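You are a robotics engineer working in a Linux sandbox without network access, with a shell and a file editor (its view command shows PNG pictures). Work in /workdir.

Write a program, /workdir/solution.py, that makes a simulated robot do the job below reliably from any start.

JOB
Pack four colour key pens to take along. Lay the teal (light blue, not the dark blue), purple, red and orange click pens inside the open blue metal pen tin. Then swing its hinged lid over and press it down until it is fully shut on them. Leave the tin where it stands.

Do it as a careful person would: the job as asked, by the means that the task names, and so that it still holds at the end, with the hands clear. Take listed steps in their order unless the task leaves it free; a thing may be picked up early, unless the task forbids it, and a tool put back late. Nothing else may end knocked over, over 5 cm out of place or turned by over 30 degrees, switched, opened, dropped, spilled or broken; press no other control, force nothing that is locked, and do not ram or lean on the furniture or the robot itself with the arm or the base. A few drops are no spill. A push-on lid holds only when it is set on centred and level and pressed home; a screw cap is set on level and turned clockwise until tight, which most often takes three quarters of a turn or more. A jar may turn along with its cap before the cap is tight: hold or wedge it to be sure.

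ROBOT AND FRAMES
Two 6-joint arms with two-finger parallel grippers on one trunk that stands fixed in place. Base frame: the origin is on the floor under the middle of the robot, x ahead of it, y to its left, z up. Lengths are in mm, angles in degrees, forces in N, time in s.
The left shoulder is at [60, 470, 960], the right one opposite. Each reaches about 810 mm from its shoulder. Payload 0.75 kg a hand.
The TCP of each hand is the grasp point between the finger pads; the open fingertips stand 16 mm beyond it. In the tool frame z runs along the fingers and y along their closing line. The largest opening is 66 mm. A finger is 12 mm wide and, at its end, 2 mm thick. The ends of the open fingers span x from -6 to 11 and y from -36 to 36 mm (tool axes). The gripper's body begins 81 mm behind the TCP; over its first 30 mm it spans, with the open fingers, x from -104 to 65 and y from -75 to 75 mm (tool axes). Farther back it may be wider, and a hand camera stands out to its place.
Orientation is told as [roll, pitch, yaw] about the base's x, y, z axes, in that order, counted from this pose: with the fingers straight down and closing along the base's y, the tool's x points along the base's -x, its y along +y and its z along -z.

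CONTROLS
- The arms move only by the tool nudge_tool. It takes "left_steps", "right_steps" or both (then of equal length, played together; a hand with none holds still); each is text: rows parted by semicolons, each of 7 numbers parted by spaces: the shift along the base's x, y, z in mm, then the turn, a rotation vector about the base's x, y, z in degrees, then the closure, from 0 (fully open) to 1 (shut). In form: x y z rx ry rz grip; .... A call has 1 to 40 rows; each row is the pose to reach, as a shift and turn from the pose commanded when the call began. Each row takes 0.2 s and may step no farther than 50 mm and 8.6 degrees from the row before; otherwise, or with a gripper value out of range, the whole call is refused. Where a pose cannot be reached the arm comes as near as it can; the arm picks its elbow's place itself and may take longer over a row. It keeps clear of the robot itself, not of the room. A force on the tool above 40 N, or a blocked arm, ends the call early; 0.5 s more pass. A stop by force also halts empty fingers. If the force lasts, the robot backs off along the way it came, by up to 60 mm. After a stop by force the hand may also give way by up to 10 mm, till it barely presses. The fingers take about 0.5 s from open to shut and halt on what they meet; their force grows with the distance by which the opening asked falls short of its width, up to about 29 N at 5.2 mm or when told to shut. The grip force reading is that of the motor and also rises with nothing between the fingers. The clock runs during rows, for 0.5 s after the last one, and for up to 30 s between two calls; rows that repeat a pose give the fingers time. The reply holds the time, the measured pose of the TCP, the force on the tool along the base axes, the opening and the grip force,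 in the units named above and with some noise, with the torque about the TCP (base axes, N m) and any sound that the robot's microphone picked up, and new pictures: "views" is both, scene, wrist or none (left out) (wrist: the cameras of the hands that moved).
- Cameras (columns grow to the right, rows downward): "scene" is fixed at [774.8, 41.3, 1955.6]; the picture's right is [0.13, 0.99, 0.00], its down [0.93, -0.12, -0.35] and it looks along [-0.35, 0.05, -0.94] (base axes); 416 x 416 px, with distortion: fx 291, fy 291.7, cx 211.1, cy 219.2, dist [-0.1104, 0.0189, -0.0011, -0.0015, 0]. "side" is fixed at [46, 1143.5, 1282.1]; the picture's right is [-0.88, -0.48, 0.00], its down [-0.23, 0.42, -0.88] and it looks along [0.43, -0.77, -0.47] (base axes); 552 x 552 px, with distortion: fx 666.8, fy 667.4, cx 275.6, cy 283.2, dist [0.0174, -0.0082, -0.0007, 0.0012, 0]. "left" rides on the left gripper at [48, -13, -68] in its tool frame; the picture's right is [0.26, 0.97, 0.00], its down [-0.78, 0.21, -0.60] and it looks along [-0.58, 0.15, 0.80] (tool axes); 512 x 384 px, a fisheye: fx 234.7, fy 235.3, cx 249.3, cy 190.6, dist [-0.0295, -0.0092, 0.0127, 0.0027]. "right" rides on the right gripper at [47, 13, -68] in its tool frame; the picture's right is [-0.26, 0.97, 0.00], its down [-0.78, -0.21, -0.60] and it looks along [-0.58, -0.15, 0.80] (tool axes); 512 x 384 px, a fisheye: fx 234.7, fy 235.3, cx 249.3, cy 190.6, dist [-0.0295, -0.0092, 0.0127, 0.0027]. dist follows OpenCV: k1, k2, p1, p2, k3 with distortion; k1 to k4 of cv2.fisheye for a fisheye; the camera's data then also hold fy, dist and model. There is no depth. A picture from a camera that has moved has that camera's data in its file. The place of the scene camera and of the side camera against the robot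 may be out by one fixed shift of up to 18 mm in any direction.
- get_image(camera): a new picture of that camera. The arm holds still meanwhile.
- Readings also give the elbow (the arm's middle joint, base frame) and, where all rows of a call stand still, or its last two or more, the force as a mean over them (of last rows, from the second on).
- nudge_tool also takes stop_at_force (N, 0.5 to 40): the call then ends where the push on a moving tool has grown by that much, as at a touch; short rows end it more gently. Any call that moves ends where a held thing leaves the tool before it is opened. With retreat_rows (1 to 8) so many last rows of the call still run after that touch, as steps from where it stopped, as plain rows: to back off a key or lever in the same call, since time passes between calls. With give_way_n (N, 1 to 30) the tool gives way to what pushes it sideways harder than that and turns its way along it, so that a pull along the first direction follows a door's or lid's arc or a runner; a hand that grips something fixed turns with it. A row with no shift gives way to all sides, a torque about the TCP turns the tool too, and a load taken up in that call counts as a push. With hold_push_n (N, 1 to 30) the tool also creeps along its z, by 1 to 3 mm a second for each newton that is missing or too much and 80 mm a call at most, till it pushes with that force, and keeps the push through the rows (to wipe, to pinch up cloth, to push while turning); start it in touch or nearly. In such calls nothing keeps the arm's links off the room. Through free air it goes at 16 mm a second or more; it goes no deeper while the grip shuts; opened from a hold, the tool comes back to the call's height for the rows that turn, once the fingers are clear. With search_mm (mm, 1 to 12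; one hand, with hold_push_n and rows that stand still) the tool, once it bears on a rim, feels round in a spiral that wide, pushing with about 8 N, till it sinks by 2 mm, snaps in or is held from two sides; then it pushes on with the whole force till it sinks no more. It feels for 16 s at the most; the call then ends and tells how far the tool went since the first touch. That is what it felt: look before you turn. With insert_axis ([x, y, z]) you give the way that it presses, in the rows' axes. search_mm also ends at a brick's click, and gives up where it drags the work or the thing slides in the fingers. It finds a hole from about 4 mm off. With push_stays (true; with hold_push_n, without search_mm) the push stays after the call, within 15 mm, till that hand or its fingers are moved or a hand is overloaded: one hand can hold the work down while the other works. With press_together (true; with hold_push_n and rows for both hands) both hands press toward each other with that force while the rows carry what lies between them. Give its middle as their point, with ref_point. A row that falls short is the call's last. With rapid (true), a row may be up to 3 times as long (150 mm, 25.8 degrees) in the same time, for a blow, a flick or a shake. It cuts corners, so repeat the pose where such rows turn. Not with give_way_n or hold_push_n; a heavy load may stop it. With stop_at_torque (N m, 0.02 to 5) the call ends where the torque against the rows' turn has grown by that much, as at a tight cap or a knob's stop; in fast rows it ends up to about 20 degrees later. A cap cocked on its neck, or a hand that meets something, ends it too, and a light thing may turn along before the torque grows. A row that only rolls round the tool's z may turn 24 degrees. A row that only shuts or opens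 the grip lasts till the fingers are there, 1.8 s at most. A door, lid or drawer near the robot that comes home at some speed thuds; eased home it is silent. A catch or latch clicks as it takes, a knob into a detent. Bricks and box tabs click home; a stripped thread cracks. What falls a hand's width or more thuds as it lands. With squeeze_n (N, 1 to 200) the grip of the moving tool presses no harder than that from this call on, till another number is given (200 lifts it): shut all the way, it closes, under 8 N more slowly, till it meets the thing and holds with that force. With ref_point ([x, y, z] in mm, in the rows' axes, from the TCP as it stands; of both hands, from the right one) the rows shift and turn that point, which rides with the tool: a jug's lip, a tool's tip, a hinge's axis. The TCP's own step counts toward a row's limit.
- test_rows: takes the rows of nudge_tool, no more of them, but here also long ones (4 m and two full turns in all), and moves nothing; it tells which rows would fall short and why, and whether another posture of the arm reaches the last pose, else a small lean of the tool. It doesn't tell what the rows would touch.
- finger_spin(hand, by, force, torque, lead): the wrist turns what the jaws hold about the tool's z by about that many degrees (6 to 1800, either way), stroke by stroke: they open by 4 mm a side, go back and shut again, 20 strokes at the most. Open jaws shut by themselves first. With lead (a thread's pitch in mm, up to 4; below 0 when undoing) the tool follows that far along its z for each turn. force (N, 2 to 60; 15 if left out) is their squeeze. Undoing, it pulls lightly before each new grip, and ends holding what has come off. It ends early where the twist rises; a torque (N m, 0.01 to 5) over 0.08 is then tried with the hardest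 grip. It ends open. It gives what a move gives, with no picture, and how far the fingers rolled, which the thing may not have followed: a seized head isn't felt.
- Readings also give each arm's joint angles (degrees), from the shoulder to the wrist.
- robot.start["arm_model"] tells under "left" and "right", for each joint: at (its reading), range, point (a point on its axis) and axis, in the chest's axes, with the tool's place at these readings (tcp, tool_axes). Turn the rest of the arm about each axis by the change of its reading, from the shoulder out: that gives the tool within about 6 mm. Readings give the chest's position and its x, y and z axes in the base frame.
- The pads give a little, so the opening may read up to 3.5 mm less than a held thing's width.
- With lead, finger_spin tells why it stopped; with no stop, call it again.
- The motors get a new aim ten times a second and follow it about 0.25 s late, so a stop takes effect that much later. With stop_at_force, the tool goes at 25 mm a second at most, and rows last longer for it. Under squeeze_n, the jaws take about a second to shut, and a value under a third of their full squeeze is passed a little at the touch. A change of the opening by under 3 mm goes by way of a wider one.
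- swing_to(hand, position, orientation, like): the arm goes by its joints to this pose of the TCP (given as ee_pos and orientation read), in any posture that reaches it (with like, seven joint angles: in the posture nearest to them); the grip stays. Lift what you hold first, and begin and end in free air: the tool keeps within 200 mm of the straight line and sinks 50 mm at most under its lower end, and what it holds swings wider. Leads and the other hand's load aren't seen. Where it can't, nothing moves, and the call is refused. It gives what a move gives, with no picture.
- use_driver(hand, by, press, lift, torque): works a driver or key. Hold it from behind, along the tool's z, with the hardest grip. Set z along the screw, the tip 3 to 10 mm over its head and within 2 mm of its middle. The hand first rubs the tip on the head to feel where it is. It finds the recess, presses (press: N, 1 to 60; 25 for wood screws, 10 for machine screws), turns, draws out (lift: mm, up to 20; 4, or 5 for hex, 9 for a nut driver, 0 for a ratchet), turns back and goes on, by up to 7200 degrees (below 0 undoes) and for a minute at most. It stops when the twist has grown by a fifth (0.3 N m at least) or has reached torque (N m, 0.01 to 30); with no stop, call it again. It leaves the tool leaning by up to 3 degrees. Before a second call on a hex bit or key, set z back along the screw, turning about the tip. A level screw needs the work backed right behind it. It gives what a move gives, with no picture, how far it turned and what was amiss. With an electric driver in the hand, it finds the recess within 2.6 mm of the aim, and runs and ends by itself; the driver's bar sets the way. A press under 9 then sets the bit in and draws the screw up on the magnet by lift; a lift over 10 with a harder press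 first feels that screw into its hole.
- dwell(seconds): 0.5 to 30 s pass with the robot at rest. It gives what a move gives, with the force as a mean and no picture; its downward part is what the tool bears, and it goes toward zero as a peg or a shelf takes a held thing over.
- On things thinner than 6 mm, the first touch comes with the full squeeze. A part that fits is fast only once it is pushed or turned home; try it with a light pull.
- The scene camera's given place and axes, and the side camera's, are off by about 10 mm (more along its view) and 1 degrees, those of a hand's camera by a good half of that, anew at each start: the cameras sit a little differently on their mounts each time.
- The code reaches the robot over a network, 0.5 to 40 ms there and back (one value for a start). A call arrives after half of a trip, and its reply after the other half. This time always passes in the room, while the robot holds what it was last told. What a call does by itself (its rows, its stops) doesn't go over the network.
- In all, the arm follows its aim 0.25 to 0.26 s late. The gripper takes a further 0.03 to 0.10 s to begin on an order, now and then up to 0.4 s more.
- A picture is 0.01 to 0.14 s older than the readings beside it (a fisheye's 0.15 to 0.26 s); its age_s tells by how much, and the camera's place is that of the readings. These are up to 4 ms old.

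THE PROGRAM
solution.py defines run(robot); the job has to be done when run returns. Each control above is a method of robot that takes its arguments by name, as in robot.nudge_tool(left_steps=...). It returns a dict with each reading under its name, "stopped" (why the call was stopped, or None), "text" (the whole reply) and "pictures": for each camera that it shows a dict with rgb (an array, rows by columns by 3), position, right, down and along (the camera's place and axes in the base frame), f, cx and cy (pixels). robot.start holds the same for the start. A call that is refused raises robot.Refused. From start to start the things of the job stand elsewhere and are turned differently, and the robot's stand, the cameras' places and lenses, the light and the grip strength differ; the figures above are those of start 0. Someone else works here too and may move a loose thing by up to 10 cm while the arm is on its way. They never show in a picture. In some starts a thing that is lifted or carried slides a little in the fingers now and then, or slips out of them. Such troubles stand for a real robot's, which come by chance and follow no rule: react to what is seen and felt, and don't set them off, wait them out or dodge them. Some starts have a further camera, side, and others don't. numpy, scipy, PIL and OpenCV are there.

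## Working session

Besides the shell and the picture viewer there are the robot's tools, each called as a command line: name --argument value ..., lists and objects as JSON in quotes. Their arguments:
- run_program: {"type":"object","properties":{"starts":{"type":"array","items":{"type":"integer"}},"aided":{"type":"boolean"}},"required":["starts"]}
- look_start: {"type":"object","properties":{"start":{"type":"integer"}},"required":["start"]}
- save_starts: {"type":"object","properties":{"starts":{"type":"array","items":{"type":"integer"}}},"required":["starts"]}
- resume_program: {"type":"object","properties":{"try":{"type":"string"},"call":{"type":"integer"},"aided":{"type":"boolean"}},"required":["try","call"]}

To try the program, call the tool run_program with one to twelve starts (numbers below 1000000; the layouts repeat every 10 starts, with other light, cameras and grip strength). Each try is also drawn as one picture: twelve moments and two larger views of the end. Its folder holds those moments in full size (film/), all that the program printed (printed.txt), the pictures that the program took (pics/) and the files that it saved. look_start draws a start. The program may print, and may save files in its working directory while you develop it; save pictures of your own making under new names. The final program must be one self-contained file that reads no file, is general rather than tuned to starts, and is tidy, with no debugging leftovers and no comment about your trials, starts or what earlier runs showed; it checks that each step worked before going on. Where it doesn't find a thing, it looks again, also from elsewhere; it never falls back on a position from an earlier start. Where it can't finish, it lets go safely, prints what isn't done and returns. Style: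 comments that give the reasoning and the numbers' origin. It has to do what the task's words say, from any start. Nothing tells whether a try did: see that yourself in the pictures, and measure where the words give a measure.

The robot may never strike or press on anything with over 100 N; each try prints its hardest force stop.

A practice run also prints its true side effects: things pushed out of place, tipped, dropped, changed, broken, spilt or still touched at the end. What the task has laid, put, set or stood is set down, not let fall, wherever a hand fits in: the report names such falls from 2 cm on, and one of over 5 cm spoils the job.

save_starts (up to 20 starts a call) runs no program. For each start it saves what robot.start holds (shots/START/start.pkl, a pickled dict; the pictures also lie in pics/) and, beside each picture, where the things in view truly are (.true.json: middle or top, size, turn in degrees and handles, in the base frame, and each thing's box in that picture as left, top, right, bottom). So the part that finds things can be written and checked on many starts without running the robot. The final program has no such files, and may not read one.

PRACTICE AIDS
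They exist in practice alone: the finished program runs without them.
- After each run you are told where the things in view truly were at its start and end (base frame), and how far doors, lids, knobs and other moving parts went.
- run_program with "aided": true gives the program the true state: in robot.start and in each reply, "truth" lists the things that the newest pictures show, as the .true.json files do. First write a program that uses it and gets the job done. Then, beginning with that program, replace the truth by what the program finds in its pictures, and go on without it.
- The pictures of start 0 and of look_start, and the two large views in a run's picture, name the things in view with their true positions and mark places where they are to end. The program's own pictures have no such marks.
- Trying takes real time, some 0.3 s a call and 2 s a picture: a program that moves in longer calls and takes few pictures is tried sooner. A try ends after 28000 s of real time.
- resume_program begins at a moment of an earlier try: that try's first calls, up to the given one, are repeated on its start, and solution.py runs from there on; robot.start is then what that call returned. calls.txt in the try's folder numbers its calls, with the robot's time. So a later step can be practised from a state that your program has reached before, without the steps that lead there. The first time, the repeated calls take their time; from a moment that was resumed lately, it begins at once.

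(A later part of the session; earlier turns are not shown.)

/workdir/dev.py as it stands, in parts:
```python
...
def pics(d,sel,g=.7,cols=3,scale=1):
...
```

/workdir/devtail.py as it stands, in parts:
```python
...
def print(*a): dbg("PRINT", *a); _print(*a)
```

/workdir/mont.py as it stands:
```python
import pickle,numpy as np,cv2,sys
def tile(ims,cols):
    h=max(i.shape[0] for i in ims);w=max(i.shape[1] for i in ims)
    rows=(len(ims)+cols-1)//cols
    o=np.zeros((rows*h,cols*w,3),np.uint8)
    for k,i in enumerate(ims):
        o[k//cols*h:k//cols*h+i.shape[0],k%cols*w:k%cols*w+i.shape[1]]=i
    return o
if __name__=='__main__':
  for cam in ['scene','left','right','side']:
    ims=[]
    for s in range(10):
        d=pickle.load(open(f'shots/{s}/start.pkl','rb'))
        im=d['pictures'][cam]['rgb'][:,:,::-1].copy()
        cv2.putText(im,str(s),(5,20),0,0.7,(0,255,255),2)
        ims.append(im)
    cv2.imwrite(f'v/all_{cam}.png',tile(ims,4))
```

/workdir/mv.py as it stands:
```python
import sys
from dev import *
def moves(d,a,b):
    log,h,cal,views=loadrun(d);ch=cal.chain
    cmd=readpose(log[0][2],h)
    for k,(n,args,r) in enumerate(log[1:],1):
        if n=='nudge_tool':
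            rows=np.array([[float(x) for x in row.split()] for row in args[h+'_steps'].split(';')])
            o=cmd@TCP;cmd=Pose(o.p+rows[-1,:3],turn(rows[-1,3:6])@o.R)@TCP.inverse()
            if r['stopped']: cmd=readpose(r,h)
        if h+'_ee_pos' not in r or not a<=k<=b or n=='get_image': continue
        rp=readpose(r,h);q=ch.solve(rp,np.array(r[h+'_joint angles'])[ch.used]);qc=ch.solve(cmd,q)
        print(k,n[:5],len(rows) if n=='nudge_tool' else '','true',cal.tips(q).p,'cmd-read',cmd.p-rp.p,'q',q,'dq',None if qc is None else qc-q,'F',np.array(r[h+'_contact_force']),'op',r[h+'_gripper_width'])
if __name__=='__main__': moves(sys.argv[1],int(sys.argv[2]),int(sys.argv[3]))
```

run_program --starts '[31,32,33,35,37,39,40,44,46,48]' --aided true

```text
start 31: the program ran to its end; ended at 281 s after 158 calls; force stops 0; side effects: none; picture: runs/010_start31/film.png
truly, at the start (base frame, mm): teal click pen middle [695.0, -461.0, 765.0], turned -62.0 degrees; pen tin top [506.0, -575.0, 764.0], turned 144.0 degrees; purple click pen middle [439.0, -823.0, 765.0], turned -167.0 degrees; orange click pen middle [362.0, -612.0, 765.0], turned 2.0 degrees; red click pen middle [578.0, -400.0, 765.0], turned 67.0 degrees; pen tin lid middle [472.0, -620.0, 821.0], turned to 115.0 degrees (shut 0.0, open 115.0); orange pen clip middle [317.0, -613.0, 772.0], turned to -0.0 degrees (shut 0.0, open 9.0); pen tin middle [506.0, -575.0, 772.0], turned 144.0 degrees; blue pen clip middle [579.0, -701.0, 769.0], turned to -0.0 degrees (shut 0.0, open 9.0); lime green click pen middle [545.0, -733.0, 765.0], turned -124.0 degrees; blue click pen middle [557.0, -741.0, 765.0], turned -127.0 degrees
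truly, at the end (base frame, mm): teal click pen middle [523.0, -545.0, 769.0], turned 140.0 degrees; pen tin top [510.0, -570.0, 764.0], turned 142.0 degrees; purple click pen middle [489.0, -588.0, 769.0], turned 142.0 degrees; orange click pen middle [517.0, -567.0, 769.0], turned -39.0 degrees; red click pen middle [506.0, -578.0, 769.0], turned -33.0 degrees; pen tin lid middle [511.0, -569.0, 786.0], turned to -0.0 degrees (shut 0.0, open 115.0); orange pen clip middle [482.0, -539.0, 777.0], turned to -0.0 degrees (shut 0.0, open 9.0); pen tin middle [510.0, -570.0, 772.0], turned 142.0 degrees; purple pen clip middle [528.0, -610.0, 766.0], turned to -0.0 degrees (shut 0.0, open 9.0); lime green pen button middle [580.0, -680.0, 765.0], slid to -0.0 (shut 0.0, open 8.0); blue pen clip middle [579.0, -701.0, 769.0], turned to -0.0 degrees (shut 0.0, open 9.0); blue pen button middle [594.0, -693.0, 765.0], slid to 3.5 (shut 0.0, open 8.0); lime green pen clip middle [576.0, -700.0, 765.0], turned to -0.0 degrees (shut 0.0, open 9.0); lime green click pen middle [545.0, -733.0, 765.0], turned -124.0 degrees; brown pen button middle [672.0, -676.0, 765.0], slid to -0.0 (shut 0.0, open 8.0); blue click pen middle [557.0, -741.0, 765.0], turned -127.0 degrees
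truly, parts that move: pen tin lid turns from 0 (shut) to 115 (open) degrees: 115 at the start, -0 to 115 on the way, -0 at the end; orange pen clip turns from 0 (shut) to 9 (open) degrees: -0 at the start, -0 to -0 on the way, -0 at the end; blue pen clip turns from 0 (shut) to 9 (open) degrees: -0 at the start, -0 to -0 on the way, -0 at the end; purple pen clip turns from 0 (shut) to 9 (open) degrees: -0 at the start, -0 to -0 on the way, -0 at the end; green pen clip turns from 0 (shut) to 9 (open) degrees: -0 at the start, -0 to -0 on the way, -0 at the end; red pen clip turns from 0 (shut) to 9 (open) degrees: -0 at the start, -0 to -0 on the way, -0 at the end; tabbed bible pages turns from 0 (shut) to 180 (open) degrees: -0 at the start, -0 to -0 on the way, -0 at the end; bible cover turns from 180 (shut) to 0 (open) degrees: 0 at the start, 0 to 0 on the way, 0 at the end
real 447 s cpu 36 s calls 159

start 32: the program ran to its end; ended at 274 s after 157 calls; force stops 0; side effects: none; picture: runs/010_start32/film.png
truly, at the start (base frame, mm): teal click pen middle [598.0, -463.0, 765.0], turned 113.0 degrees; pen tin top [422.0, -527.0, 764.0], turned 22.0 degrees; purple click pen middle [343.0, -862.0, 765.0], turned 19.0 degrees; orange click pen middle [340.0, -710.0, 765.0], turned -47.0 degrees; red click pen middle [718.0, -377.0, 765.0], turned -174.0 degrees; pen tin lid middle [401.0, -475.0, 821.0], turned to 115.0 degrees (shut 0.0, open 115.0); pen tin middle [422.0, -527.0, 772.0], turned 22.0 degrees; orange pen clip middle [309.0, -678.0, 772.0], turned to -0.0 degrees (shut 0.0, open 9.0)
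truly, at the end (base frame, mm): teal click pen middle [434.0, -566.0, 769.0], turned -157.0 degrees; pen tin top [428.0, -537.0, 764.0], turned 23.0 degrees; purple click pen middle [419.0, -513.0, 769.0], turned 27.0 degrees; orange click pen middle [425.0, -521.0, 769.0], turned 27.0 degrees; red click pen middle [422.0, -540.0, 769.0], turned -157.0 degrees; pen tin lid middle [428.0, -538.0, 786.0], turned to -0.0 degrees (shut 0.0, open 115.0); teal pen clip middle [473.0, -543.0, 772.0], turned to -0.0 degrees (shut 0.0, open 9.0); pen tin middle [428.0, -537.0, 772.0], turned 23.0 degrees; orange pen clip middle [383.0, -537.0, 775.0], turned to -0.0 degrees (shut 0.0, open 9.0); teal pen button middle [493.0, -541.0, 769.0], slid to -0.0 (shut 0.0, open 8.0); red pen clip middle [461.0, -516.0, 766.0], turned to -0.0 degrees (shut 0.0, open 9.0); red pen button middle [481.0, -515.0, 769.0], slid to -0.0 (shut 0.0, open 8.0); lime green pen button middle [580.0, -680.0, 765.0], slid to -0.0 (shut 0.0, open 8.0); lime green click pen middle [545.0, -733.0, 765.0], turned -124.0 degrees; blue click pen middle [557.0, -741.0, 765.0], turned -127.0 degrees; brown pen button middle [672.0, -676.0, 765.0], slid to -0.0 (shut 0.0, open 8.0)
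truly, parts that move: pen tin lid turns from 0 (shut) to 115 (open) degrees: 115 at the start, -0 to 115 on the way, -0 at the end; orange pen clip turns from 0 (shut) to 9 (open) degrees: -0 at the start, -0 to -0 on the way, -0 at the end; teal pen clip turns from 0 (shut) to 9 (open) degrees: -0 at the start, -0 to -0 on the way, -0 at the end; teal pen button slides from 0 (shut) to 8 (open) mm: -0 at the start, -0 to -0 on the way, -0 at the end; lime green pen button slides from 0 (shut) to 8 (open) mm: -0 at the start, -0 to -0 on the way, -0 at the end; brown pen button slides from 0 (shut) to 8 (open) mm: -0 at the start, -0 to -0 on the way, -0 at the end; green pen clip turns from 0 (shut) to 9 (open) degrees: -0 at the start, -0 to -0 on the way, -0 at the end; red pen clip turns from 0 (shut) to 9 (open) degrees: -0 at the start, -0 to -0 on the way, -0 at the end
real 428 s cpu 35 s calls 158

start 33: the program ran to its end; ended at 272 s after 157 calls; force stops 0; side effects: none; picture: runs/010_start33/film.png
truly, at the start (base frame, mm): teal click pen middle [300.0, 931.0, 765.0], turned 138.0 degrees; pen tin top [476.0, 540.0, 764.0], turned 46.0 degrees; purple click pen middle [701.0, 587.0, 765.0], turned 54.0 degrees; orange click pen middle [619.0, 416.0, 765.0], turned 11.0 degrees; red click pen middle [435.0, 815.0, 765.0], turned -10.0 degrees; pen tin lid middle [436.0, 580.0, 821.0], turned to 115.0 degrees (shut 0.0, open 115.0); pen tin middle [476.0, 540.0, 772.0], turned 46.0 degrees; orange pen clip middle [575.0, 407.0, 772.0], turned to -0.0 degrees (shut 0.0, open 9.0); lime green click pen middle [592.0, 686.0, 765.0], turned -34.0 degrees; purple pen button middle [663.0, 535.0, 765.0], slid to -0.0 (shut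 0.0, open 8.0); purple pen clip middle [675.0, 550.0, 772.0], turned to -0.0 degrees (shut 0.0, open 9.0)
truly, at the end (base frame, mm): teal click pen middle [497.0, 523.0, 769.0], turned 44.0 degrees; pen tin top [482.0, 536.0, 764.0], turned 46.0 degrees; purple click pen middle [465.0, 548.0, 769.0], turned -138.0 degrees; orange click pen middle [485.0, 533.0, 769.0], turned 45.0 degrees; red click pen middle [477.0, 542.0, 769.0], turned 44.0 degrees; pen tin lid middle [483.0, 535.0, 786.0], turned to -0.0 degrees (shut 0.0, open 115.0); orange pen clip middle [454.0, 501.0, 777.0], turned to -0.0 degrees (shut 0.0, open 9.0); pen tin middle [482.0, 536.0, 772.0], turned 46.0 degrees; teal pen clip middle [460.0, 497.0, 766.0], turned to -0.0 degrees (shut 0.0, open 9.0); teal pen button middle [451.0, 479.0, 769.0], slid to -0.0 (shut 0.0, open 8.0); red pen clip middle [440.0, 516.0, 766.0], turned to -0.0 degrees (shut 0.0, open 9.0); orange pen button middle [440.0, 488.0, 769.0], slid to -0.0 (shut 0.0, open 8.0); purple pen clip middle [494.0, 582.0, 766.0], turned to -0.0 degrees (shut 0.0, open 9.0); purple pen button middle [513.0, 590.0, 769.0], slid to -0.0 (shut 0.0, open 8.0); red pen button middle [431.0, 497.0, 769.0], slid to -0.0 (shut 0.0, open 8.0); lime green click pen middle [592.0, 686.0, 765.0], turned -34.0 degrees
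truly, parts that move: pen tin lid turns from 0 (shut) to 115 (open) degrees: 115 at the start, -0 to 115 on the way, -0 at the end; orange pen clip turns from 0 (shut) to 9 (open) degrees: -0 at the start, -0 to -0 on the way, -0 at the end; purple pen button slides from 0 (shut) to 8 (open) mm: -0 at the start, -0 to -0 on the way, -0 at the end; purple pen clip turns from 0 (shut) to 9 (open) degrees: -0 at the start, -0 to -0 on the way, -0 at the end; red pen clip turns from 0 (shut) to 9 (open) degrees: -0 at the start, -0 to -0 on the way, -0 at the end; green pen clip turns from 0 (shut) to 9 (open) degrees: -0 at the start, -0 to -0 on the way, -0 at the end; teal pen button slides from 0 (shut) to 8 (open) mm: -0 at the start, -0 to -0 on the way, -0 at the end; teal pen clip turns from 0 (shut) to 9 (open) degrees: -0 at the start, -0 to -0 on the way, -0 at the end
real 434 s cpu 34 s calls 158

start 35: the program ran to its end; ended at 318 s after 180 calls; force stops 0; side effects: none; picture: runs/010_start35/film.png
truly, at the start (base frame, mm): teal click pen middle [483.0, 588.0, 765.0], turned 38.0 degrees; pen tin top [526.0, 457.0, 764.0], turned -131.0 degrees; purple click pen middle [718.0, 481.0, 765.0], turned -155.0 degrees; orange click pen middle [617.0, 368.0, 765.0], turned 153.0 degrees; red click pen middle [490.0, 735.0, 765.0], turned -142.0 degrees; pen tin lid middle [569.0, 420.0, 821.0], turned to 115.0 degrees (shut 0.0, open 115.0); teal pen button middle [432.0, 549.0, 765.0], slid to -0.0 (shut 0.0, open 8.0); teal pen clip middle [447.0, 561.0, 772.0], turned to -0.0 degrees (shut 0.0, open 9.0); pen tin middle [526.0, 457.0, 772.0], turned -131.0 degrees; orange pen clip middle [657.0, 348.0, 772.0], turned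 to -0.0 degrees (shut 0.0, open 9.0); lime green pen button middle [609.0, 651.0, 765.0], slid to -0.0 (shut 0.0, open 8.0)
truly, at the end (base frame, mm): teal click pen middle [503.0, 479.0, 769.0], turned 52.0 degrees; pen tin top [523.0, 461.0, 764.0], turned -130.0 degrees; purple click pen middle [537.0, 438.0, 769.0], turned -130.0 degrees; orange click pen middle [522.0, 460.0, 769.0], turned 50.0 degrees; red click pen middle [510.0, 465.0, 769.0], turned -128.0 degrees; pen tin lid middle [521.0, 462.0, 786.0], turned to -0.0 degrees (shut 0.0, open 115.0); orange pen clip middle [489.0, 430.0, 774.0], turned to -0.0 degrees (shut 0.0, open 9.0); pen tin middle [523.0, 461.0, 772.0], turned -130.0 degrees; teal pen clip middle [470.0, 448.0, 767.0], turned to -0.0 degrees (shut 0.0, open 9.0); red pen clip middle [543.0, 496.0, 766.0], turned to -0.0 degrees (shut 0.0, open 9.0); teal pen button middle [463.0, 429.0, 769.0], slid to -0.0 (shut 0.0, open 8.0); orange pen button middle [481.0, 412.0, 769.0], slid to -0.0 (shut 0.0, open 8.0); purple pen clip middle [570.0, 468.0, 766.0], turned to -0.0 degrees (shut 0.0, open 9.0); lime green pen button middle [609.0, 651.0, 765.0], slid to -0.0 (shut 0.0, open 8.0); lime green click pen middle [662.0, 616.0, 765.0], turned -34.0 degrees; blue pen clip middle [630.0, 650.0, 769.0], turned to -0.0 degrees (shut 0.0, open 9.0)
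truly, parts that move: pen tin lid turns from 0 (shut) to 115 (open) degrees: 115 at the start, -0 to 115 on the way, -0 at the end; teal pen button slides from 0 (shut) to 8 (open) mm: -0 at the start, -0 to -0 on the way, -0 at the end; teal pen clip turns from 0 (shut) to 9 (open) degrees: -0 at the start, -0 to -0 on the way, -0 at the end; orange pen clip turns from 0 (shut) to 9 (open) degrees: -0 at the start, -0 to -0 on the way, -0 at the end; lime green pen button slides from 0 (shut) to 8 (open) mm: -0 at the start, -0 to -0 on the way, -0 at the end; orange pen button slides from 0 (shut) to 8 (open) mm: -0 at the start, -0 to -0 on the way, -0 at the end; blue pen clip turns from 0 (shut) to 9 (open) degrees: -0 at the start, -0 to -0 on the way, -0 at the end; purple pen clip turns from 0 (shut) to 9 (open) degrees: -0 at the start, -0 to -0 on the way, -0 at the end
real 492 s cpu 38 s calls 181

start 37: the program ran to its end; ended at 288 s after 159 calls; force stops 0; side effects: none; picture: runs/010_start37/film.png
truly, at the start (base frame, mm): teal click pen middle [421.0, 811.0, 765.0], turned -177.0 degrees; pen tin top [496.0, 526.0, 764.0], turned 139.0 degrees; purple click pen middle [713.0, 579.0, 765.0], turned -16.0 degrees; orange click pen middle [673.0, 365.0, 765.0], turned -155.0 degrees; red click pen middle [278.0, 657.0, 765.0], turned -26.0 degrees; pen tin lid middle [460.0, 484.0, 821.0], turned to 115.0 degrees (shut 0.0, open 115.0); pen tin middle [496.0, 526.0, 772.0], turned 139.0 degrees; red pen clip middle [238.0, 676.0, 772.0], turned to -0.0 degrees (shut 0.0, open 9.0)
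truly, at the end (base frame, mm): teal click pen middle [516.0, 555.0, 769.0], turned 137.0 degrees; pen tin top [502.0, 532.0, 764.0], turned 139.0 degrees; purple click pen middle [481.0, 514.0, 769.0], turned 140.0 degrees; orange click pen middle [502.0, 533.0, 769.0], turned -41.0 degrees; red click pen middle [512.0, 542.0, 769.0], turned -41.0 degrees; pen tin lid middle [503.0, 533.0, 786.0], turned to -0.0 degrees (shut 0.0, open 115.0); red pen clip middle [482.0, 576.0, 774.0], turned to -0.0 degrees (shut 0.0, open 9.0); pen tin middle [502.0, 532.0, 772.0], turned 139.0 degrees; teal pen clip middle [553.0, 529.0, 766.0], turned to -0.0 degrees (shut 0.0, open 9.0); teal pen button middle [562.0, 511.0, 769.0], slid to -0.0 (shut 0.0, open 8.0); orange pen clip middle [473.0, 567.0, 766.0], turned to -0.0 degrees (shut 0.0, open 9.0); red pen button middle [464.0, 585.0, 769.0], slid to -0.0 (shut 0.0, open 8.0); orange pen button middle [454.0, 575.0, 769.0], slid to -0.0 (shut 0.0, open 8.0); purple pen clip middle [511.0, 480.0, 766.0], turned to -0.0 degrees (shut 0.0, open 9.0); lime green click pen middle [592.0, 686.0, 765.0], turned -34.0 degrees; blue click pen middle [599.0, 698.0, 765.0], turned -37.0 degrees
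truly, parts that move: pen tin lid turns from 0 (shut) to 115 (open) degrees: 115 at the start, -0 to 115 on the way, -0 at the end; red pen clip turns from 0 (shut) to 9 (open) degrees: -0 at the start, -0 to -0 on the way, -0 at the end; purple pen clip turns from 0 (shut) to 9 (open) degrees: -0 at the start, -0 to -0 on the way, -0 at the end; blue pen clip turns from 0 (shut) to 9 (open) degrees: -0 at the start, -0 to -0 on the way, -0 at the end; lime green pen clip turns from 0 (shut) to 9 (open) degrees: -0 at the start, -0 to -0 on the way, -0 at the end; orange pen clip turns from 0 (shut) to 9 (open) degrees: -0 at the start, -0 to -0 on the way, -0 at the end; orange pen button slides from 0 (shut) to 8 (open) mm: -0 at the start, -0 to -0 on the way, -0 at the end; teal pen clip turns from 0 (shut) to 9 (open) degrees: -0 at the start, -0 to -0 on the way, -0 at the end
real 423 s cpu 35 s calls 160

start 39: the program ran to its end; ended at 287 s after 162 calls; force stops 0; side effects: none; picture: runs/010_start39/film.png
truly, at the start (base frame, mm): teal click pen middle [709.0, -536.0, 765.0], turned -157.0 degrees; pen tin top [495.0, -636.0, 764.0], turned 45.0 degrees; purple click pen middle [315.0, -774.0, 765.0], turned 43.0 degrees; orange click pen middle [369.0, -862.0, 765.0], turned 26.0 degrees; red click pen middle [503.0, -496.0, 765.0], turned 53.0 degrees; pen tin lid middle [455.0, -597.0, 821.0], turned to 115.0 degrees (shut 0.0, open 115.0); red pen clip middle [476.0, -532.0, 772.0], turned to -0.0 degrees (shut 0.0, open 9.0); red pen button middle [464.0, -548.0, 765.0], slid to -0.0 (shut 0.0, open 8.0); pen tin middle [495.0, -636.0, 772.0], turned 45.0 degrees; lime green click pen middle [545.0, -733.0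, 765.0], turned -124.0 degrees; blue click pen middle [557.0, -741.0, 765.0], turned -127.0 degrees; teal pen clip middle [750.0, -518.0, 772.0], turned to -0.0 degrees (shut 0.0, open 9.0)
truly, at the end (base frame, mm): teal click pen middle [524.0, -658.0, 769.0], turned 44.0 degrees; pen tin top [503.0, -643.0, 764.0], turned 44.0 degrees; purple click pen middle [505.0, -656.0, 769.0], turned -135.0 degrees; orange click pen middle [492.0, -629.0, 769.0], turned 47.0 degrees; red click pen middle [480.0, -624.0, 769.0], turned -136.0 degrees; pen tin lid middle [504.0, -644.0, 786.0], turned to -0.0 degrees (shut 0.0, open 115.0); pen tin middle [503.0, -643.0, 772.0], turned 44.0 degrees; red pen clip middle [515.0, -595.0, 775.0], turned to -0.0 degrees (shut 0.0, open 9.0); teal pen clip middle [496.0, -694.0, 766.0], turned to -0.0 degrees (shut 0.0, open 9.0); teal pen button middle [478.0, -703.0, 769.0], slid to -0.0 (shut 0.0, open 8.0); blue pen clip middle [579.0, -701.0, 769.0], turned to -0.0 degrees (shut 0.0, open 9.0); lime green pen button middle [580.0, -680.0, 765.0], slid to -0.0 (shut 0.0, open 8.0); lime green pen clip middle [576.0, -700.0, 765.0], turned to -0.0 degrees (shut 0.0, open 9.0); lime green click pen middle [545.0, -733.0, 765.0], turned -124.0 degrees; red pen button middle [526.0, -579.0, 769.0], slid to -0.0 (shut 0.0, open 8.0); blue click pen middle [557.0, -741.0, 765.0], turned -127.0 degrees
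truly, parts that move: pen tin lid turns from 0 (shut) to 115 (open) degrees: 115 at the start, -0 to 115 on the way, -0 at the end; red pen clip turns from 0 (shut) to 9 (open) degrees: -0 at the start, -0 to -0 on the way, -0 at the end; red pen button slides from 0 (shut) to 8 (open) mm: -0 at the start, -0 to -0 on the way, -0 at the end; teal pen clip turns from 0 (shut) to 9 (open) degrees: -0 at the start, -0 to -0 on the way, -0 at the end; brown pen button slides from 0 (shut) to 8 (open) mm: -0 at the start, -0 to -0 on the way, -0 at the end; purple pen clip turns from 0 (shut) to 9 (open) degrees: -0 at the start, -0 to -0 on the way, -0 at the end; blue pen clip turns from 0 (shut) to 9 (open) degrees: -0 at the start, -0 to -0 on the way, -0 at the end; orange pen clip turns from 0 (shut) to 9 (open) degrees: -0 at the start, -0 to -0 on the way, -0 at the end
real 465 s cpu 34 s calls 163

start 40: the program ran to its end; ended at 271 s after 157 calls; force stops 0; side effects: none; picture: runs/010_start40/film.png
truly, at the start (base frame, mm): teal click pen middle [316.0, 693.0, 765.0], turned -134.0 degrees; pen tin top [559.0, 503.0, 764.0], turned 58.0 degrees; purple click pen middle [713.0, 506.0, 765.0], turned -112.0 degrees; orange click pen middle [632.0, 328.0, 765.0], turned -32.0 degrees; red click pen middle [422.0, 556.0, 765.0], turned 166.0 degrees; pen tin lid middle [511.0, 533.0, 821.0], turned to 115.0 degrees (shut 0.0, open 115.0); red pen clip middle [465.0, 546.0, 772.0], turned to -0.0 degrees (shut 0.0, open 9.0); red pen button middle [484.0, 541.0, 765.0], slid to -0.0 (shut 0.0, open 8.0); pen tin middle [559.0, 503.0, 772.0], turned 58.0 degrees; orange pen button middle [578.0, 362.0, 765.0], slid to -0.0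 (shut 0.0, open 8.0); orange pen clip middle [595.0, 352.0, 772.0], turned to -0.0 degrees (shut 0.0, open 9.0); teal pen clip middle [347.0, 725.0, 772.0], turned to -0.0 degrees (shut 0.0, open 9.0)
truly, at the end (base frame, mm): teal click pen middle [549.0, 503.0, 769.0], turned -123.0 degrees; pen tin top [564.0, 501.0, 764.0], turned 59.0 degrees; purple click pen middle [542.0, 515.0, 769.0], turned 59.0 degrees; orange click pen middle [564.0, 503.0, 769.0], turned 59.0 degrees; red click pen middle [578.0, 491.0, 769.0], turned -122.0 degrees; pen tin lid middle [565.0, 500.0, 786.0], turned to -0.0 degrees (shut 0.0, open 115.0); pen tin middle [564.0, 501.0, 772.0], turned 59.0 degrees; orange pen clip middle [535.0, 468.0, 772.0], turned to -0.0 degrees (shut 0.0, open 9.0); red pen clip middle [595.0, 533.0, 766.0], turned to -0.0 degrees (shut 0.0, open 9.0); orange pen button middle [530.0, 448.0, 769.0], slid to -0.0 (shut 0.0, open 8.0); teal pen clip middle [568.0, 545.0, 766.0], turned to -0.0 degrees (shut 0.0, open 9.0); teal pen button middle [584.0, 557.0, 769.0], slid to -0.0 (shut 0.0, open 8.0); purple pen clip middle [513.0, 480.0, 767.0], turned to -0.0 degrees (shut 0.0, open 9.0); purple pen button middle [509.0, 460.0, 769.0], slid to -0.0 (shut 0.0, open 8.0); lime green click pen middle [663.0, 616.0, 765.0], turned -34.0 degrees; blue click pen middle [670.0, 628.0, 765.0], turned -37.0 degrees
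truly, parts that move: pen tin lid turns from 0 (shut) to 115 (open) degrees: 115 at the start, -0 to 115 on the way, -0 at the end; red pen clip turns from 0 (shut) to 9 (open) degrees: -0 at the start, -0 to -0 on the way, -0 at the end; red pen button slides from 0 (shut) to 8 (open) mm: -0 at the start, -0 to -0 on the way, -0 at the end; orange pen button slides from 0 (shut) to 8 (open) mm: -0 at the start, -0 to -0 on the way, -0 at the end; orange pen clip turns from 0 (shut) to 9 (open) degrees: -0 at the start, -0 to -0 on the way, -0 at the end; teal pen clip turns from 0 (shut) to 9 (open) degrees: -0 at the start, -0 to -0 on the way, -0 at the end; lime green pen button slides from 0 (shut) to 8 (open) mm: -0 at the start, -0 to -0 on the way, -0 at the end; blue pen clip turns from 0 (shut) to 9 (open) degrees: -0 at the start, -0 to -0 on the way, -0 at the end
real 403 s cpu 33 s calls 158

start 44: the program ran to its end; ended at 270 s after 156 calls; force stops 0; side effects: none; picture: runs/010_start44/film.png
truly, at the start (base frame, mm): teal click pen middle [699.0, -452.0, 765.0], turned -117.0 degrees; pen tin top [421.0, -562.0, 764.0], turned 126.0 degrees; purple click pen middle [415.0, -861.0, 765.0], turned -172.0 degrees; orange click pen middle [236.0, -674.0, 765.0], turned 20.0 degrees; red click pen middle [614.0, -584.0, 765.0], turned 19.0 degrees; pen tin lid middle [375.0, -595.0, 821.0], turned to 115.0 degrees (shut 0.0, open 115.0); pen tin middle [421.0, -562.0, 772.0], turned 126.0 degrees; orange pen clip middle [194.0, -689.0, 772.0], turned to -0.0 degrees (shut 0.0, open 9.0)
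truly, at the end (base frame, mm): teal click pen middle [420.0, -561.0, 769.0], turned 132.0 degrees; pen tin top [432.0, -557.0, 764.0], turned 126.0 degrees; purple click pen middle [408.0, -572.0, 769.0], turned 127.0 degrees; orange click pen middle [435.0, -558.0, 769.0], turned -51.0 degrees; red click pen middle [446.0, -552.0, 769.0], turned -54.0 degrees; pen tin lid middle [433.0, -556.0, 786.0], turned to -0.0 degrees (shut 0.0, open 115.0); pen tin middle [432.0, -557.0, 772.0], turned 126.0 degrees; orange pen clip middle [413.0, -519.0, 772.0], turned to -0.0 degrees (shut 0.0, open 9.0); purple pen clip middle [431.0, -611.0, 775.0], turned to -0.0 degrees (shut 0.0, open 9.0); teal pen clip middle [445.0, -599.0, 768.0], turned to -0.0 degrees (shut 0.0, open 9.0); red pen clip middle [414.0, -520.0, 766.0], turned to -0.0 degrees (shut 0.0, open 9.0); red pen button middle [408.0, -501.0, 769.0], slid to -0.0 (shut 0.0, open 8.0); orange pen button middle [395.0, -509.0, 769.0], slid to -0.0 (shut 0.0, open 8.0); lime green pen button middle [580.0, -680.0, 765.0], slid to -0.0 (shut 0.0, open 8.0); blue pen clip middle [579.0, -701.0, 769.0], turned to -0.0 degrees (shut 0.0, open 9.0); lime green pen clip middle [576.0, -700.0, 765.0], turned to -0.0 degrees (shut 0.0, open 9.0)
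truly, parts that move: pen tin lid turns from 0 (shut) to 115 (open) degrees: 115 at the start, -0 to 115 on the way, -0 at the end; orange pen clip turns from 0 (shut) to 9 (open) degrees: -0 at the start, -0 to -0 on the way, -0 at the end; red pen clip turns from 0 (shut) to 9 (open) degrees: -0 at the start, -0 to -0 on the way, -0 at the end; red pen button slides from 0 (shut) to 8 (open) mm: -0 at the start, -0 to -0 on the way, -0 at the end; lime green pen button slides from 0 (shut) to 8 (open) mm: -0 at the start, -0 to -0 on the way, -0 at the end; blue pen clip turns from 0 (shut) to 9 (open) degrees: -0 at the start, -0 to -0 on the way, -0 at the end; lime green pen clip turns from 0 (shut) to 9 (open) degrees: -0 at the start, -0 to -0 on the way, -0 at the end; green pen clip turns from 0 (shut) to 9 (open) degrees: -0 at the start, -0 to -0 on the way, -0 at the end
real 443 s cpu 35 s calls 157

start 46: the program ran to its end; ended at 289 s after 161 calls; force stops 0; side effects: none; picture: runs/010_start46/film.png
truly, at the start (base frame, mm): teal click pen middle [732.0, -457.0, 765.0], turned -39.0 degrees; pen tin top [510.0, -539.0, 764.0], turned 172.0 degrees; purple click pen middle [368.0, -779.0, 765.0], turned 153.0 degrees; orange click pen middle [374.0, -647.0, 765.0], turned -90.0 degrees; red click pen middle [635.0, -331.0, 765.0], turned 149.0 degrees; pen tin lid middle [503.0, -595.0, 821.0], turned to 115.0 degrees (shut 0.0, open 115.0); orange pen clip middle [374.0, -603.0, 772.0], turned to -0.0 degrees (shut 0.0, open 9.0); pen tin middle [510.0, -539.0, 772.0], turned 172.0 degrees; red pen clip middle [674.0, -354.0, 772.0], turned to -0.0 degrees (shut 0.0, open 9.0)
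truly, at the end (base frame, mm): teal click pen middle [517.0, -516.0, 769.0], turned 172.0 degrees; pen tin top [511.0, -536.0, 764.0], turned 172.0 degrees; purple click pen middle [502.0, -564.0, 769.0], turned 173.0 degrees; orange click pen middle [508.0, -530.0, 769.0], turned 173.0 degrees; red click pen middle [504.0, -551.0, 769.0], turned 175.0 degrees; pen tin lid middle [511.0, -534.0, 786.0], turned to -0.0 degrees (shut 0.0, open 115.0); orange pen clip middle [553.0, -530.0, 774.0], turned to -0.0 degrees (shut 0.0, open 9.0); pen tin middle [511.0, -536.0, 772.0], turned 172.0 degrees; purple pen clip middle [546.0, -573.0, 775.0], turned to -0.0 degrees (shut 0.0, open 9.0); lime green pen button middle [651.0, -609.0, 765.0], slid to -0.0 (shut 0.0, open 8.0); lime green pen clip middle [647.0, -630.0, 765.0], turned to -0.0 degrees (shut 0.0, open 9.0); blue pen clip middle [650.0, -631.0, 769.0], turned to -0.0 degrees (shut 0.0, open 9.0); lime green click pen middle [616.0, -663.0, 765.0], turned -124.0 degrees; blue click pen middle [628.0, -670.0, 765.0], turned -127.0 degrees; brown pen button middle [743.0, -605.0, 765.0], slid to -0.0 (shut 0.0, open 8.0); green pen button middle [765.0, -603.0, 765.0], slid to 3.5 (shut 0.0, open 8.0)
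truly, parts that move: pen tin lid turns from 0 (shut) to 115 (open) degrees: 115 at the start, -0 to 115 on the way, -0 at the end; orange pen clip turns from 0 (shut) to 9 (open) degrees: -0 at the start, -0 to -0 on the way, -0 at the end; red pen clip turns from 0 (shut) to 9 (open) degrees: -0 at the start, -0 to -0 on the way, -0 at the end; blue pen clip turns from 0 (shut) to 9 (open) degrees: -0 at the start, -0 to -0 on the way, -0 at the end; teal pen clip turns from 0 (shut) to 9 (open) degrees: -0 at the start, -0 to -0 on the way, -0 at the end; purple pen clip turns from 0 (shut) to 9 (open) degrees: -0 at the start, -0 to -0 on the way, -0 at the end; green pen clip turns from 0 (shut) to 9 (open) degrees: -0 at the start, -0 to -0 on the way, -0 at the end; orange pen button slides from 0 (shut) to 8 (open) mm: -0 at the start, -0 to -0 on the way, -0 at the end
real 467 s cpu 35 s calls 162

start 48: the program crashed; ended at 129 s after 73 calls; force stops 0; side effects: pen teal is still touched; picture: runs/010_start48/film.png
truly, at the start (base frame, mm): teal click pen middle [395.0, 751.0, 765.0], turned 126.0 degrees; pen tin top [462.0, 544.0, 764.0], turned -139.0 degrees; purple click pen middle [695.0, 463.0, 765.0], turned -31.0 degrees; orange click pen middle [681.0, 364.0, 765.0], turned 104.0 degrees; red click pen middle [289.0, 717.0, 765.0], turned 120.0 degrees; pen tin lid middle [499.0, 502.0, 821.0], turned to 115.0 degrees (shut 0.0, open 115.0); pen tin middle [462.0, 544.0, 772.0], turned -139.0 degrees; red pen clip middle [311.0, 678.0, 772.0], turned to -0.0 degrees (shut 0.0, open 9.0); purple pen clip middle [657.0, 486.0, 772.0], turned to -0.0 degrees (shut 0.0, open 9.0); teal pen clip middle [422.0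, 715.0, 772.0], turned to -0.0 degrees (shut 0.0, open 9.0); orange pen clip middle [691.0, 320.0, 772.0], turned to -0.0 degrees (shut 0.0, open 9.0); lime green pen button middle [539.0, 722.0, 765.0], slid to -0.0 (shut 0.0, open 8.0); lime green click pen middle [592.0, 686.0, 765.0], turned -34.0 degrees
truly, at the end (base frame, mm): teal click pen middle [73.0, 32.0, 1023.0], turned -96.0 degrees; pen tin top [462.0, 544.0, 764.0], turned -139.0 degrees; purple click pen middle [695.0, 463.0, 765.0], turned -31.0 degrees; orange click pen middle [681.0, 364.0, 765.0], turned 104.0 degrees; red click pen middle [289.0, 717.0, 765.0], turned 120.0 degrees; pen tin lid middle [499.0, 502.0, 821.0], turned to 115.0 degrees (shut 0.0, open 115.0); teal pen clip middle [78.0, 76.0, 1032.0], turned to -0.0 degrees (shut 0.0, open 9.0); teal pen button middle [80.0, 96.0, 1026.0], slid to -0.0 (shut 0.0, open 8.0)
truly, parts that move: pen tin lid turns from 0 (shut) to 115 (open) degrees: 115 at the start, 115 to 115 on the way, 115 at the end; red pen clip turns from 0 (shut) to 9 (open) degrees: -0 at the start, -0 to -0 on the way, -0 at the end; purple pen clip turns from 0 (shut) to 9 (open) degrees: -0 at the start, -0 to -0 on the way, -0 at the end; teal pen clip turns from 0 (shut) to 9 (open) degrees: -0 at the start, -0 to -0 on the way, -0 at the end; orange pen clip turns from 0 (shut) to 9 (open) degrees: -0 at the start, -0 to -0 on the way, -0 at the end; lime green pen button slides from 0 (shut) to 8 (open) mm: -0 at the start, -0 to -0 on the way, -0 at the end; lime green pen clip turns from 0 (shut) to 9 (open) degrees: -0 at the start, -0 to -0 on the way, -0 at the end; blue pen clip turns from 0 (shut) to 9 (open) degrees: -0 at the start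, -0 to -0 on the way, -0 at the end
teal pen: the tin was not seen
real 229 s cpu 31 s calls 74
Traceback (most recent call last):
  File "solution.py", line 1282, in run
    try: _run2(robot)
         ~~~~~^^^^^^^
  File "solution.py", line 1272, in run
    try: _run(L)
         ~~~~^^^
  File "solution.py", line 1250, in run
    job.inspect()
    ~~~~~~~~~~~^^
  File "solution.py", line 1075, in inspect
    view = self.look_at_tin()
  File "solution.py", line 1071, in look_at_tin
    raise Trouble("the tin was not seen")
<run_path>.Trouble: the tin was not seen
```

```bash
cd /workdir; python sm.py 010; cat runs/010_start48/dbg.txt; python mv.py runs/010_start48 36 73 | grep -v dwell | cut -c1-150; python - <<'EOF'
import sys;sys.path.insert(0,'/workdir')
from dev import *
print(pics('/workdir/runs/010_start48',[9,10,11,12,13,14]))
EOF
```

```text
010_start31 -14/11.5 6/11.5 0/6.0 -13/11.0 | 137 tin[ 3  5 -1]
010_start32 -16/11.5 2/11.5 -12/11.5 1/4.7 | 106 tin[ 1 -2  1] 136 tin[ 4 -7  0]
010_start33 -16/11.5 1/11.5 -2/8.3 -8/4.8 | 49 tin[ 2 -1  0] 137 tin[ 3 -4  0]
010_start35 -16/11.5 0/11.5 -8/11.1 5/6.5 | 100 tin[-2  2  0]
010_start37 -16/11.5 3/11.5 -11/11.5 6/8.2 | 48 tin[2 2 0] 108 tin[3 4 0]
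010_start39 -11/11.5 3/11.5 17/8.8 4/8.0 | 112 tin[ 2 -1  0] 141 tin[ 6 -5 -1]
010_start40 -16/11.5 12/11.5 -16/7.9 -4/5.4 | 78 tin[ 2 -1  0] 107 tin[ 2 -1  1]
010_start44 -14/11.5 13/11.5 -16/8.2 -5/1.9 | 134 tin[2 0 0] 136 tin[7 5 0]
010_start46 -10/11.5 9/11.5 2/5.5 -2/4.8 | 109 tin[1 4 1]
010_start48  | 
[24] calibration 0 tin [ 95.7 -44.2 268.  115. ] 0.8583251
[28]   searched [399.1 761.2 765. ]
[32] teal [399.9 743.8 765. ] q 0.98 [3, 0, 0, 0, 0.0] cost 0.0
[37]   near [0.7 0.5 0. ] 0.1 q 0.98
[40]   shut 8.7 [-0.2 -2.   0.2]
[41]   lifted 8.7 [ 1.3  0.7 -0.3  0.2 -0.1 -0.1]
[46]   tin [-53.2  38.6 -27.   13.8] 0.79
[49]   tin [25.2 49.2 26.2 18.3] 0.80
[52]   tin [-62.  -18.  -40.6  24. ] 0.85
[55]   tin [57.8 39.3 45.  15.7] 0.80
[58]   tin [-65.4 -17.4 -42.   27. ] 0.84
[58] PRINT teal pen: the tin was not seen
[61]   tin [ 26.  -13.6  21.   15.4] 0.93
[64]   tin [ 20.  -13.4  24.8  18. ] 0.93
[67]   tin [-25.6  23.7  10.9  31.8] 0.85
[70]   tin [-22.   17.4   9.4  30.9] 0.84
[73]   tin [36.9 29.9  8.2  0. ] 0.86
[73] PRINT real 229 s cpu 31 s calls 74
38 nudge 6 true [396.5 747.8 769.3] cmd-read [ 1.3  1.5 -2.4] q [-39.7  32.1  98.9   0.3  48.8  85.2] dq [-0.5  0.5 -0.3  1.2 -0.4 -1.2] F [3.9 3.6 4.
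39 nudge 5 true [396.3 747.6 760.4] cmd-read [ 2.4  2.7 -3.8] q [-39.6  33.3  99.    0.3  47.7  85.2] dq [-0.4  0.9 -0.7  1.  -0.4 -1.1] F [-3.7 -3.7 
40 nudge 3 true [395.9 747.4 760.2] cmd-read [ 2.9  2.8 -3.6] q [-39.7  33.3  99.    0.3  47.8  85.3] dq [-0.4  0.8 -0.7  1.  -0.4 -1.1] F [-4.1 -4.7 
41 nudge 6 true [396.2 748.1 785.3] cmd-read [ 8.2  6.8 16.6] q [-39.7  30.4  98.3   0.2  51.5  85.4] dq [-0.4 -1.9 -0.4  1.1 -0.6 -1.1] F [-2.9 -2.3 
42 nudge 7 true [396.3 748.9 899.4] cmd-read [ 4.3  2.8 17.4] q [-39.7  19.8  91.1   0.1  69.3  85.4] dq [-0.3 -2.2 -0.1  0.9 -0.6 -0.7] F [-1.  -1.4 
43 nudge 20 true [222.7 268.3 912.5] cmd-read [ 2.2 -7.2 -2.7] q [ 50.  -11.1 128.4   1.5  64.9  63.7] dq [-0.   1.4 -0.8  0.9 -0.7 -1.1] F [-7.2  8.7
44 nudge 15 true [116.4 -42.9 915.3] cmd-read [-1.3 -4.9  2.3] q [83.  39.4 55.2  1.8 90.6 26.4] dq [ 0.1  0.8 -1.9  0.2  0.7 -0.3] F [-2.3 26.2 -5.7]
47 nudge 8 true [ 71.7 -20.8 921.8] cmd-read [-1.5 -0.6 17.3] q [88.6 32.7 65.6  0.1 86.5  5.2] dq [ 0.3 -2.   0.  -0.4  0.1 -0.2] F [  1.3 -24.6   1.
50 nudge 8 true [ 102.9   40.7 1012.5] cmd-read [ 0.6  4.7 13.7] q [83.6 16.9 73.4  1.3 93.2 23.6] dq [-0.4 -1.8  0.   0.4  0.7 -0. ] F [  2.5 -20.1  
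53 nudge 11 true [  40.2   -1.7 1004.5] cmd-read [-0.4 -1.6  3.1] q [ 93.1  28.   57.6  -1.5  99.9 -10.5] dq [ 0.2  0.4 -1.2 -0.4  0.7 -0. ] F [ 0.9 2
56 nudge 11 true [ 110.6   41.5 1014.7] cmd-read [-0.2  1.9 11.6] q [82.5 17.2 72.5  1.5 94.1 25.5] dq [-0.2 -1.6  0.1  0.4 -0.1  0.1] F [  1.8 -20.2 
59 nudge 16 true [ 33.2 -14.  915. ] cmd-read [-0.9 -5.4  2.6] q [ 94.9  31.5  69.1  -3.9  84.2 -42.1] dq [ 0.5  0.4 -1.2 -1.  -0.1  0.2] F [ 2.5 19.9
62 nudge 6 true [ 65.  -29.2 913.8] cmd-read [ 1.7 -3.8  3.8] q [ 90.7  35.   63.3  -3.1  86.7 -27.6] dq [ 0.   0.6 -1.8 -0.5  1.   0.5] F [-0.1 22.8 
65 nudge 8 true [ 101.7  -15.1 1009. ] cmd-read [-0.5  0.3 19.9] q [ 85.7  28.3  56.2  -1.5  97.3 -12.1] dq [ 0.2 -1.4 -1.5 -0.4  0.9  0.3] F [ 0.4  1
68 nudge 4 true [  88.9    2.4 1013.5] cmd-read [-2.   3.8 14.4] q [ 87.2  26.   59.2  -1.7  98.9 -10.1] dq [ 0.3 -1.8  0.1 -0.1  0.4  0.5] F [  1.3 -
71 nudge 5 true [  76.4   34.1 1013.9] cmd-read [-1.   1.9 12.7] q [88.6 18.8 70.3 -1.5 95.4 -9.6] dq [ 0.3 -1.7  0.1 -0.3 -0.   0.2] F [  1.1 -22.3  
21
```

View /workdir/v/a.png

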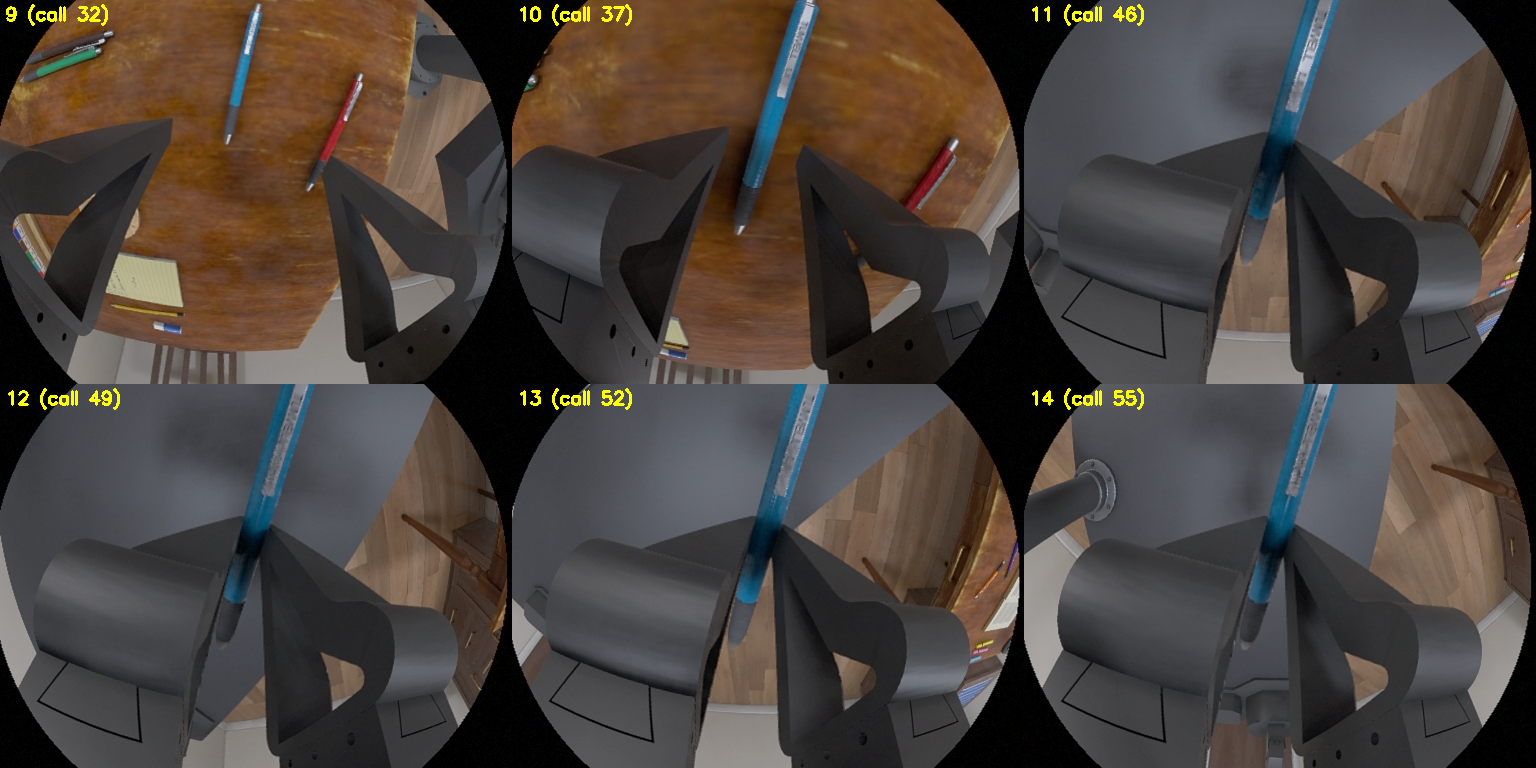

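save_starts --starts '[48,50,51,52,53,54,55,56,57,58,59,60,61,62,63,64,65,66,67,68]'

```text
shots/48: start.pkl, pics/000_scene.true.json, pics/000_right.true.json, pics/000_left.true.json, pics/000_side.true.json
shots/50: start.pkl, pics/000_scene.true.json, pics/000_right.true.json, pics/000_left.true.json, pics/000_side.true.json
shots/51: start.pkl, pics/000_scene.true.json, pics/000_right.true.json, pics/000_left.true.json, pics/000_side.true.json
shots/52: start.pkl, pics/000_scene.true.json, pics/000_right.true.json, pics/000_left.true.json, pics/000_side.true.json
shots/53: start.pkl, pics/000_scene.true.json, pics/000_right.true.json, pics/000_left.true.json, pics/000_side.true.json
shots/54: start.pkl, pics/000_scene.true.json, pics/000_right.true.json, pics/000_left.true.json, pics/000_side.true.json
shots/55: start.pkl, pics/000_scene.true.json, pics/000_right.true.json, pics/000_left.true.json, pics/000_side.true.json
shots/56: start.pkl, pics/000_scene.true.json, pics/000_right.true.json, pics/000_left.true.json, pics/000_side.true.json
shots/57: start.pkl, pics/000_scene.true.json, pics/000_right.true.json, pics/000_left.true.json, pics/000_side.true.json
shots/58: start.pkl, pics/000_scene.true.json, pics/000_right.true.json, pics/000_left.true.json, pics/000_side.true.json
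shots/59: start.pkl, pics/000_scene.true.json, pics/000_right.true.json, pics/000_left.true.json, pics/000_side.true.json
shots/60: start.pkl, pics/000_scene.true.json, pics/000_right.true.json, pics/000_left.true.json, pics/000_side.true.json
shots/61: start.pkl, pics/000_scene.true.json, pics/000_right.true.json, pics/000_left.true.json, pics/000_side.true.json
shots/62: start.pkl, pics/000_scene.true.json, pics/000_right.true.json, pics/000_left.true.json, pics/000_side.true.json
shots/63: start.pkl, pics/000_scene.true.json, pics/000_right.true.json, pics/000_left.true.json, pics/000_side.true.json
shots/64: start.pkl, pics/000_scene.true.json, pics/000_right.true.json, pics/000_left.true.json, pics/000_side.true.json
shots/65: start.pkl, pics/000_scene.true.json, pics/000_right.true.json, pics/000_left.true.json, pics/000_side.true.json
shots/66: start.pkl, pics/000_scene.true.json, pics/000_right.true.json, pics/000_left.true.json, pics/000_side.true.json
shots/67: start.pkl, pics/000_scene.true.json, pics/000_right.true.json, pics/000_left.true.json, pics/000_side.true.json
shots/68: start.pkl, pics/000_scene.true.json, pics/000_right.true.json, pics/000_left.true.json, pics/000_side.true.json
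```

save_starts --starts '[69,70,71,72,73,74,75,76,77,78,79,80,81,82,83,84,85,86,87,88]'

```text
shots/69: start.pkl, pics/000_scene.true.json, pics/000_right.true.json, pics/000_left.true.json, pics/000_side.true.json
shots/70: start.pkl, pics/000_scene.true.json, pics/000_right.true.json, pics/000_left.true.json, pics/000_side.true.json
shots/71: start.pkl, pics/000_scene.true.json, pics/000_right.true.json, pics/000_left.true.json, pics/000_side.true.json
shots/72: start.pkl, pics/000_scene.true.json, pics/000_right.true.json, pics/000_left.true.json, pics/000_side.true.json
shots/73: start.pkl, pics/000_scene.true.json, pics/000_right.true.json, pics/000_left.true.json, pics/000_side.true.json
shots/74: start.pkl, pics/000_scene.true.json, pics/000_right.true.json, pics/000_left.true.json, pics/000_side.true.json
shots/75: start.pkl, pics/000_scene.true.json, pics/000_right.true.json, pics/000_left.true.json, pics/000_side.true.json
shots/76: start.pkl, pics/000_scene.true.json, pics/000_right.true.json, pics/000_left.true.json, pics/000_side.true.json
shots/77: start.pkl, pics/000_scene.true.json, pics/000_right.true.json, pics/000_left.true.json, pics/000_side.true.json
shots/78: start.pkl, pics/000_scene.true.json, pics/000_right.true.json, pics/000_left.true.json, pics/000_side.true.json
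shots/79: start.pkl, pics/000_scene.true.json, pics/000_right.true.json, pics/000_left.true.json, pics/000_side.true.json
shots/80: start.pkl, pics/000_scene.true.json, pics/000_right.true.json, pics/000_left.true.json, pics/000_side.true.json
shots/81: start.pkl, pics/000_scene.true.json, pics/000_right.true.json, pics/000_left.true.json, pics/000_side.true.json
shots/82: start.pkl, pics/000_scene.true.json, pics/000_right.true.json, pics/000_left.true.json, pics/000_side.true.json
shots/83: start.pkl, pics/000_scene.true.json, pics/000_right.true.json, pics/000_left.true.json, pics/000_side.true.json
shots/84: start.pkl, pics/000_scene.true.json, pics/000_right.true.json, pics/000_left.true.json, pics/000_side.true.json
shots/85: start.pkl, pics/000_scene.true.json, pics/000_right.true.json, pics/000_left.true.json, pics/000_side.true.json
shots/86: start.pkl, pics/000_scene.true.json, pics/000_right.true.json, pics/000_left.true.json, pics/000_side.true.json
shots/87: start.pkl, pics/000_scene.true.json, pics/000_right.true.json, pics/000_left.true.json, pics/000_side.true.json
shots/88: start.pkl, pics/000_scene.true.json, pics/000_right.true.json, pics/000_left.true.json, pics/000_side.true.json
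```

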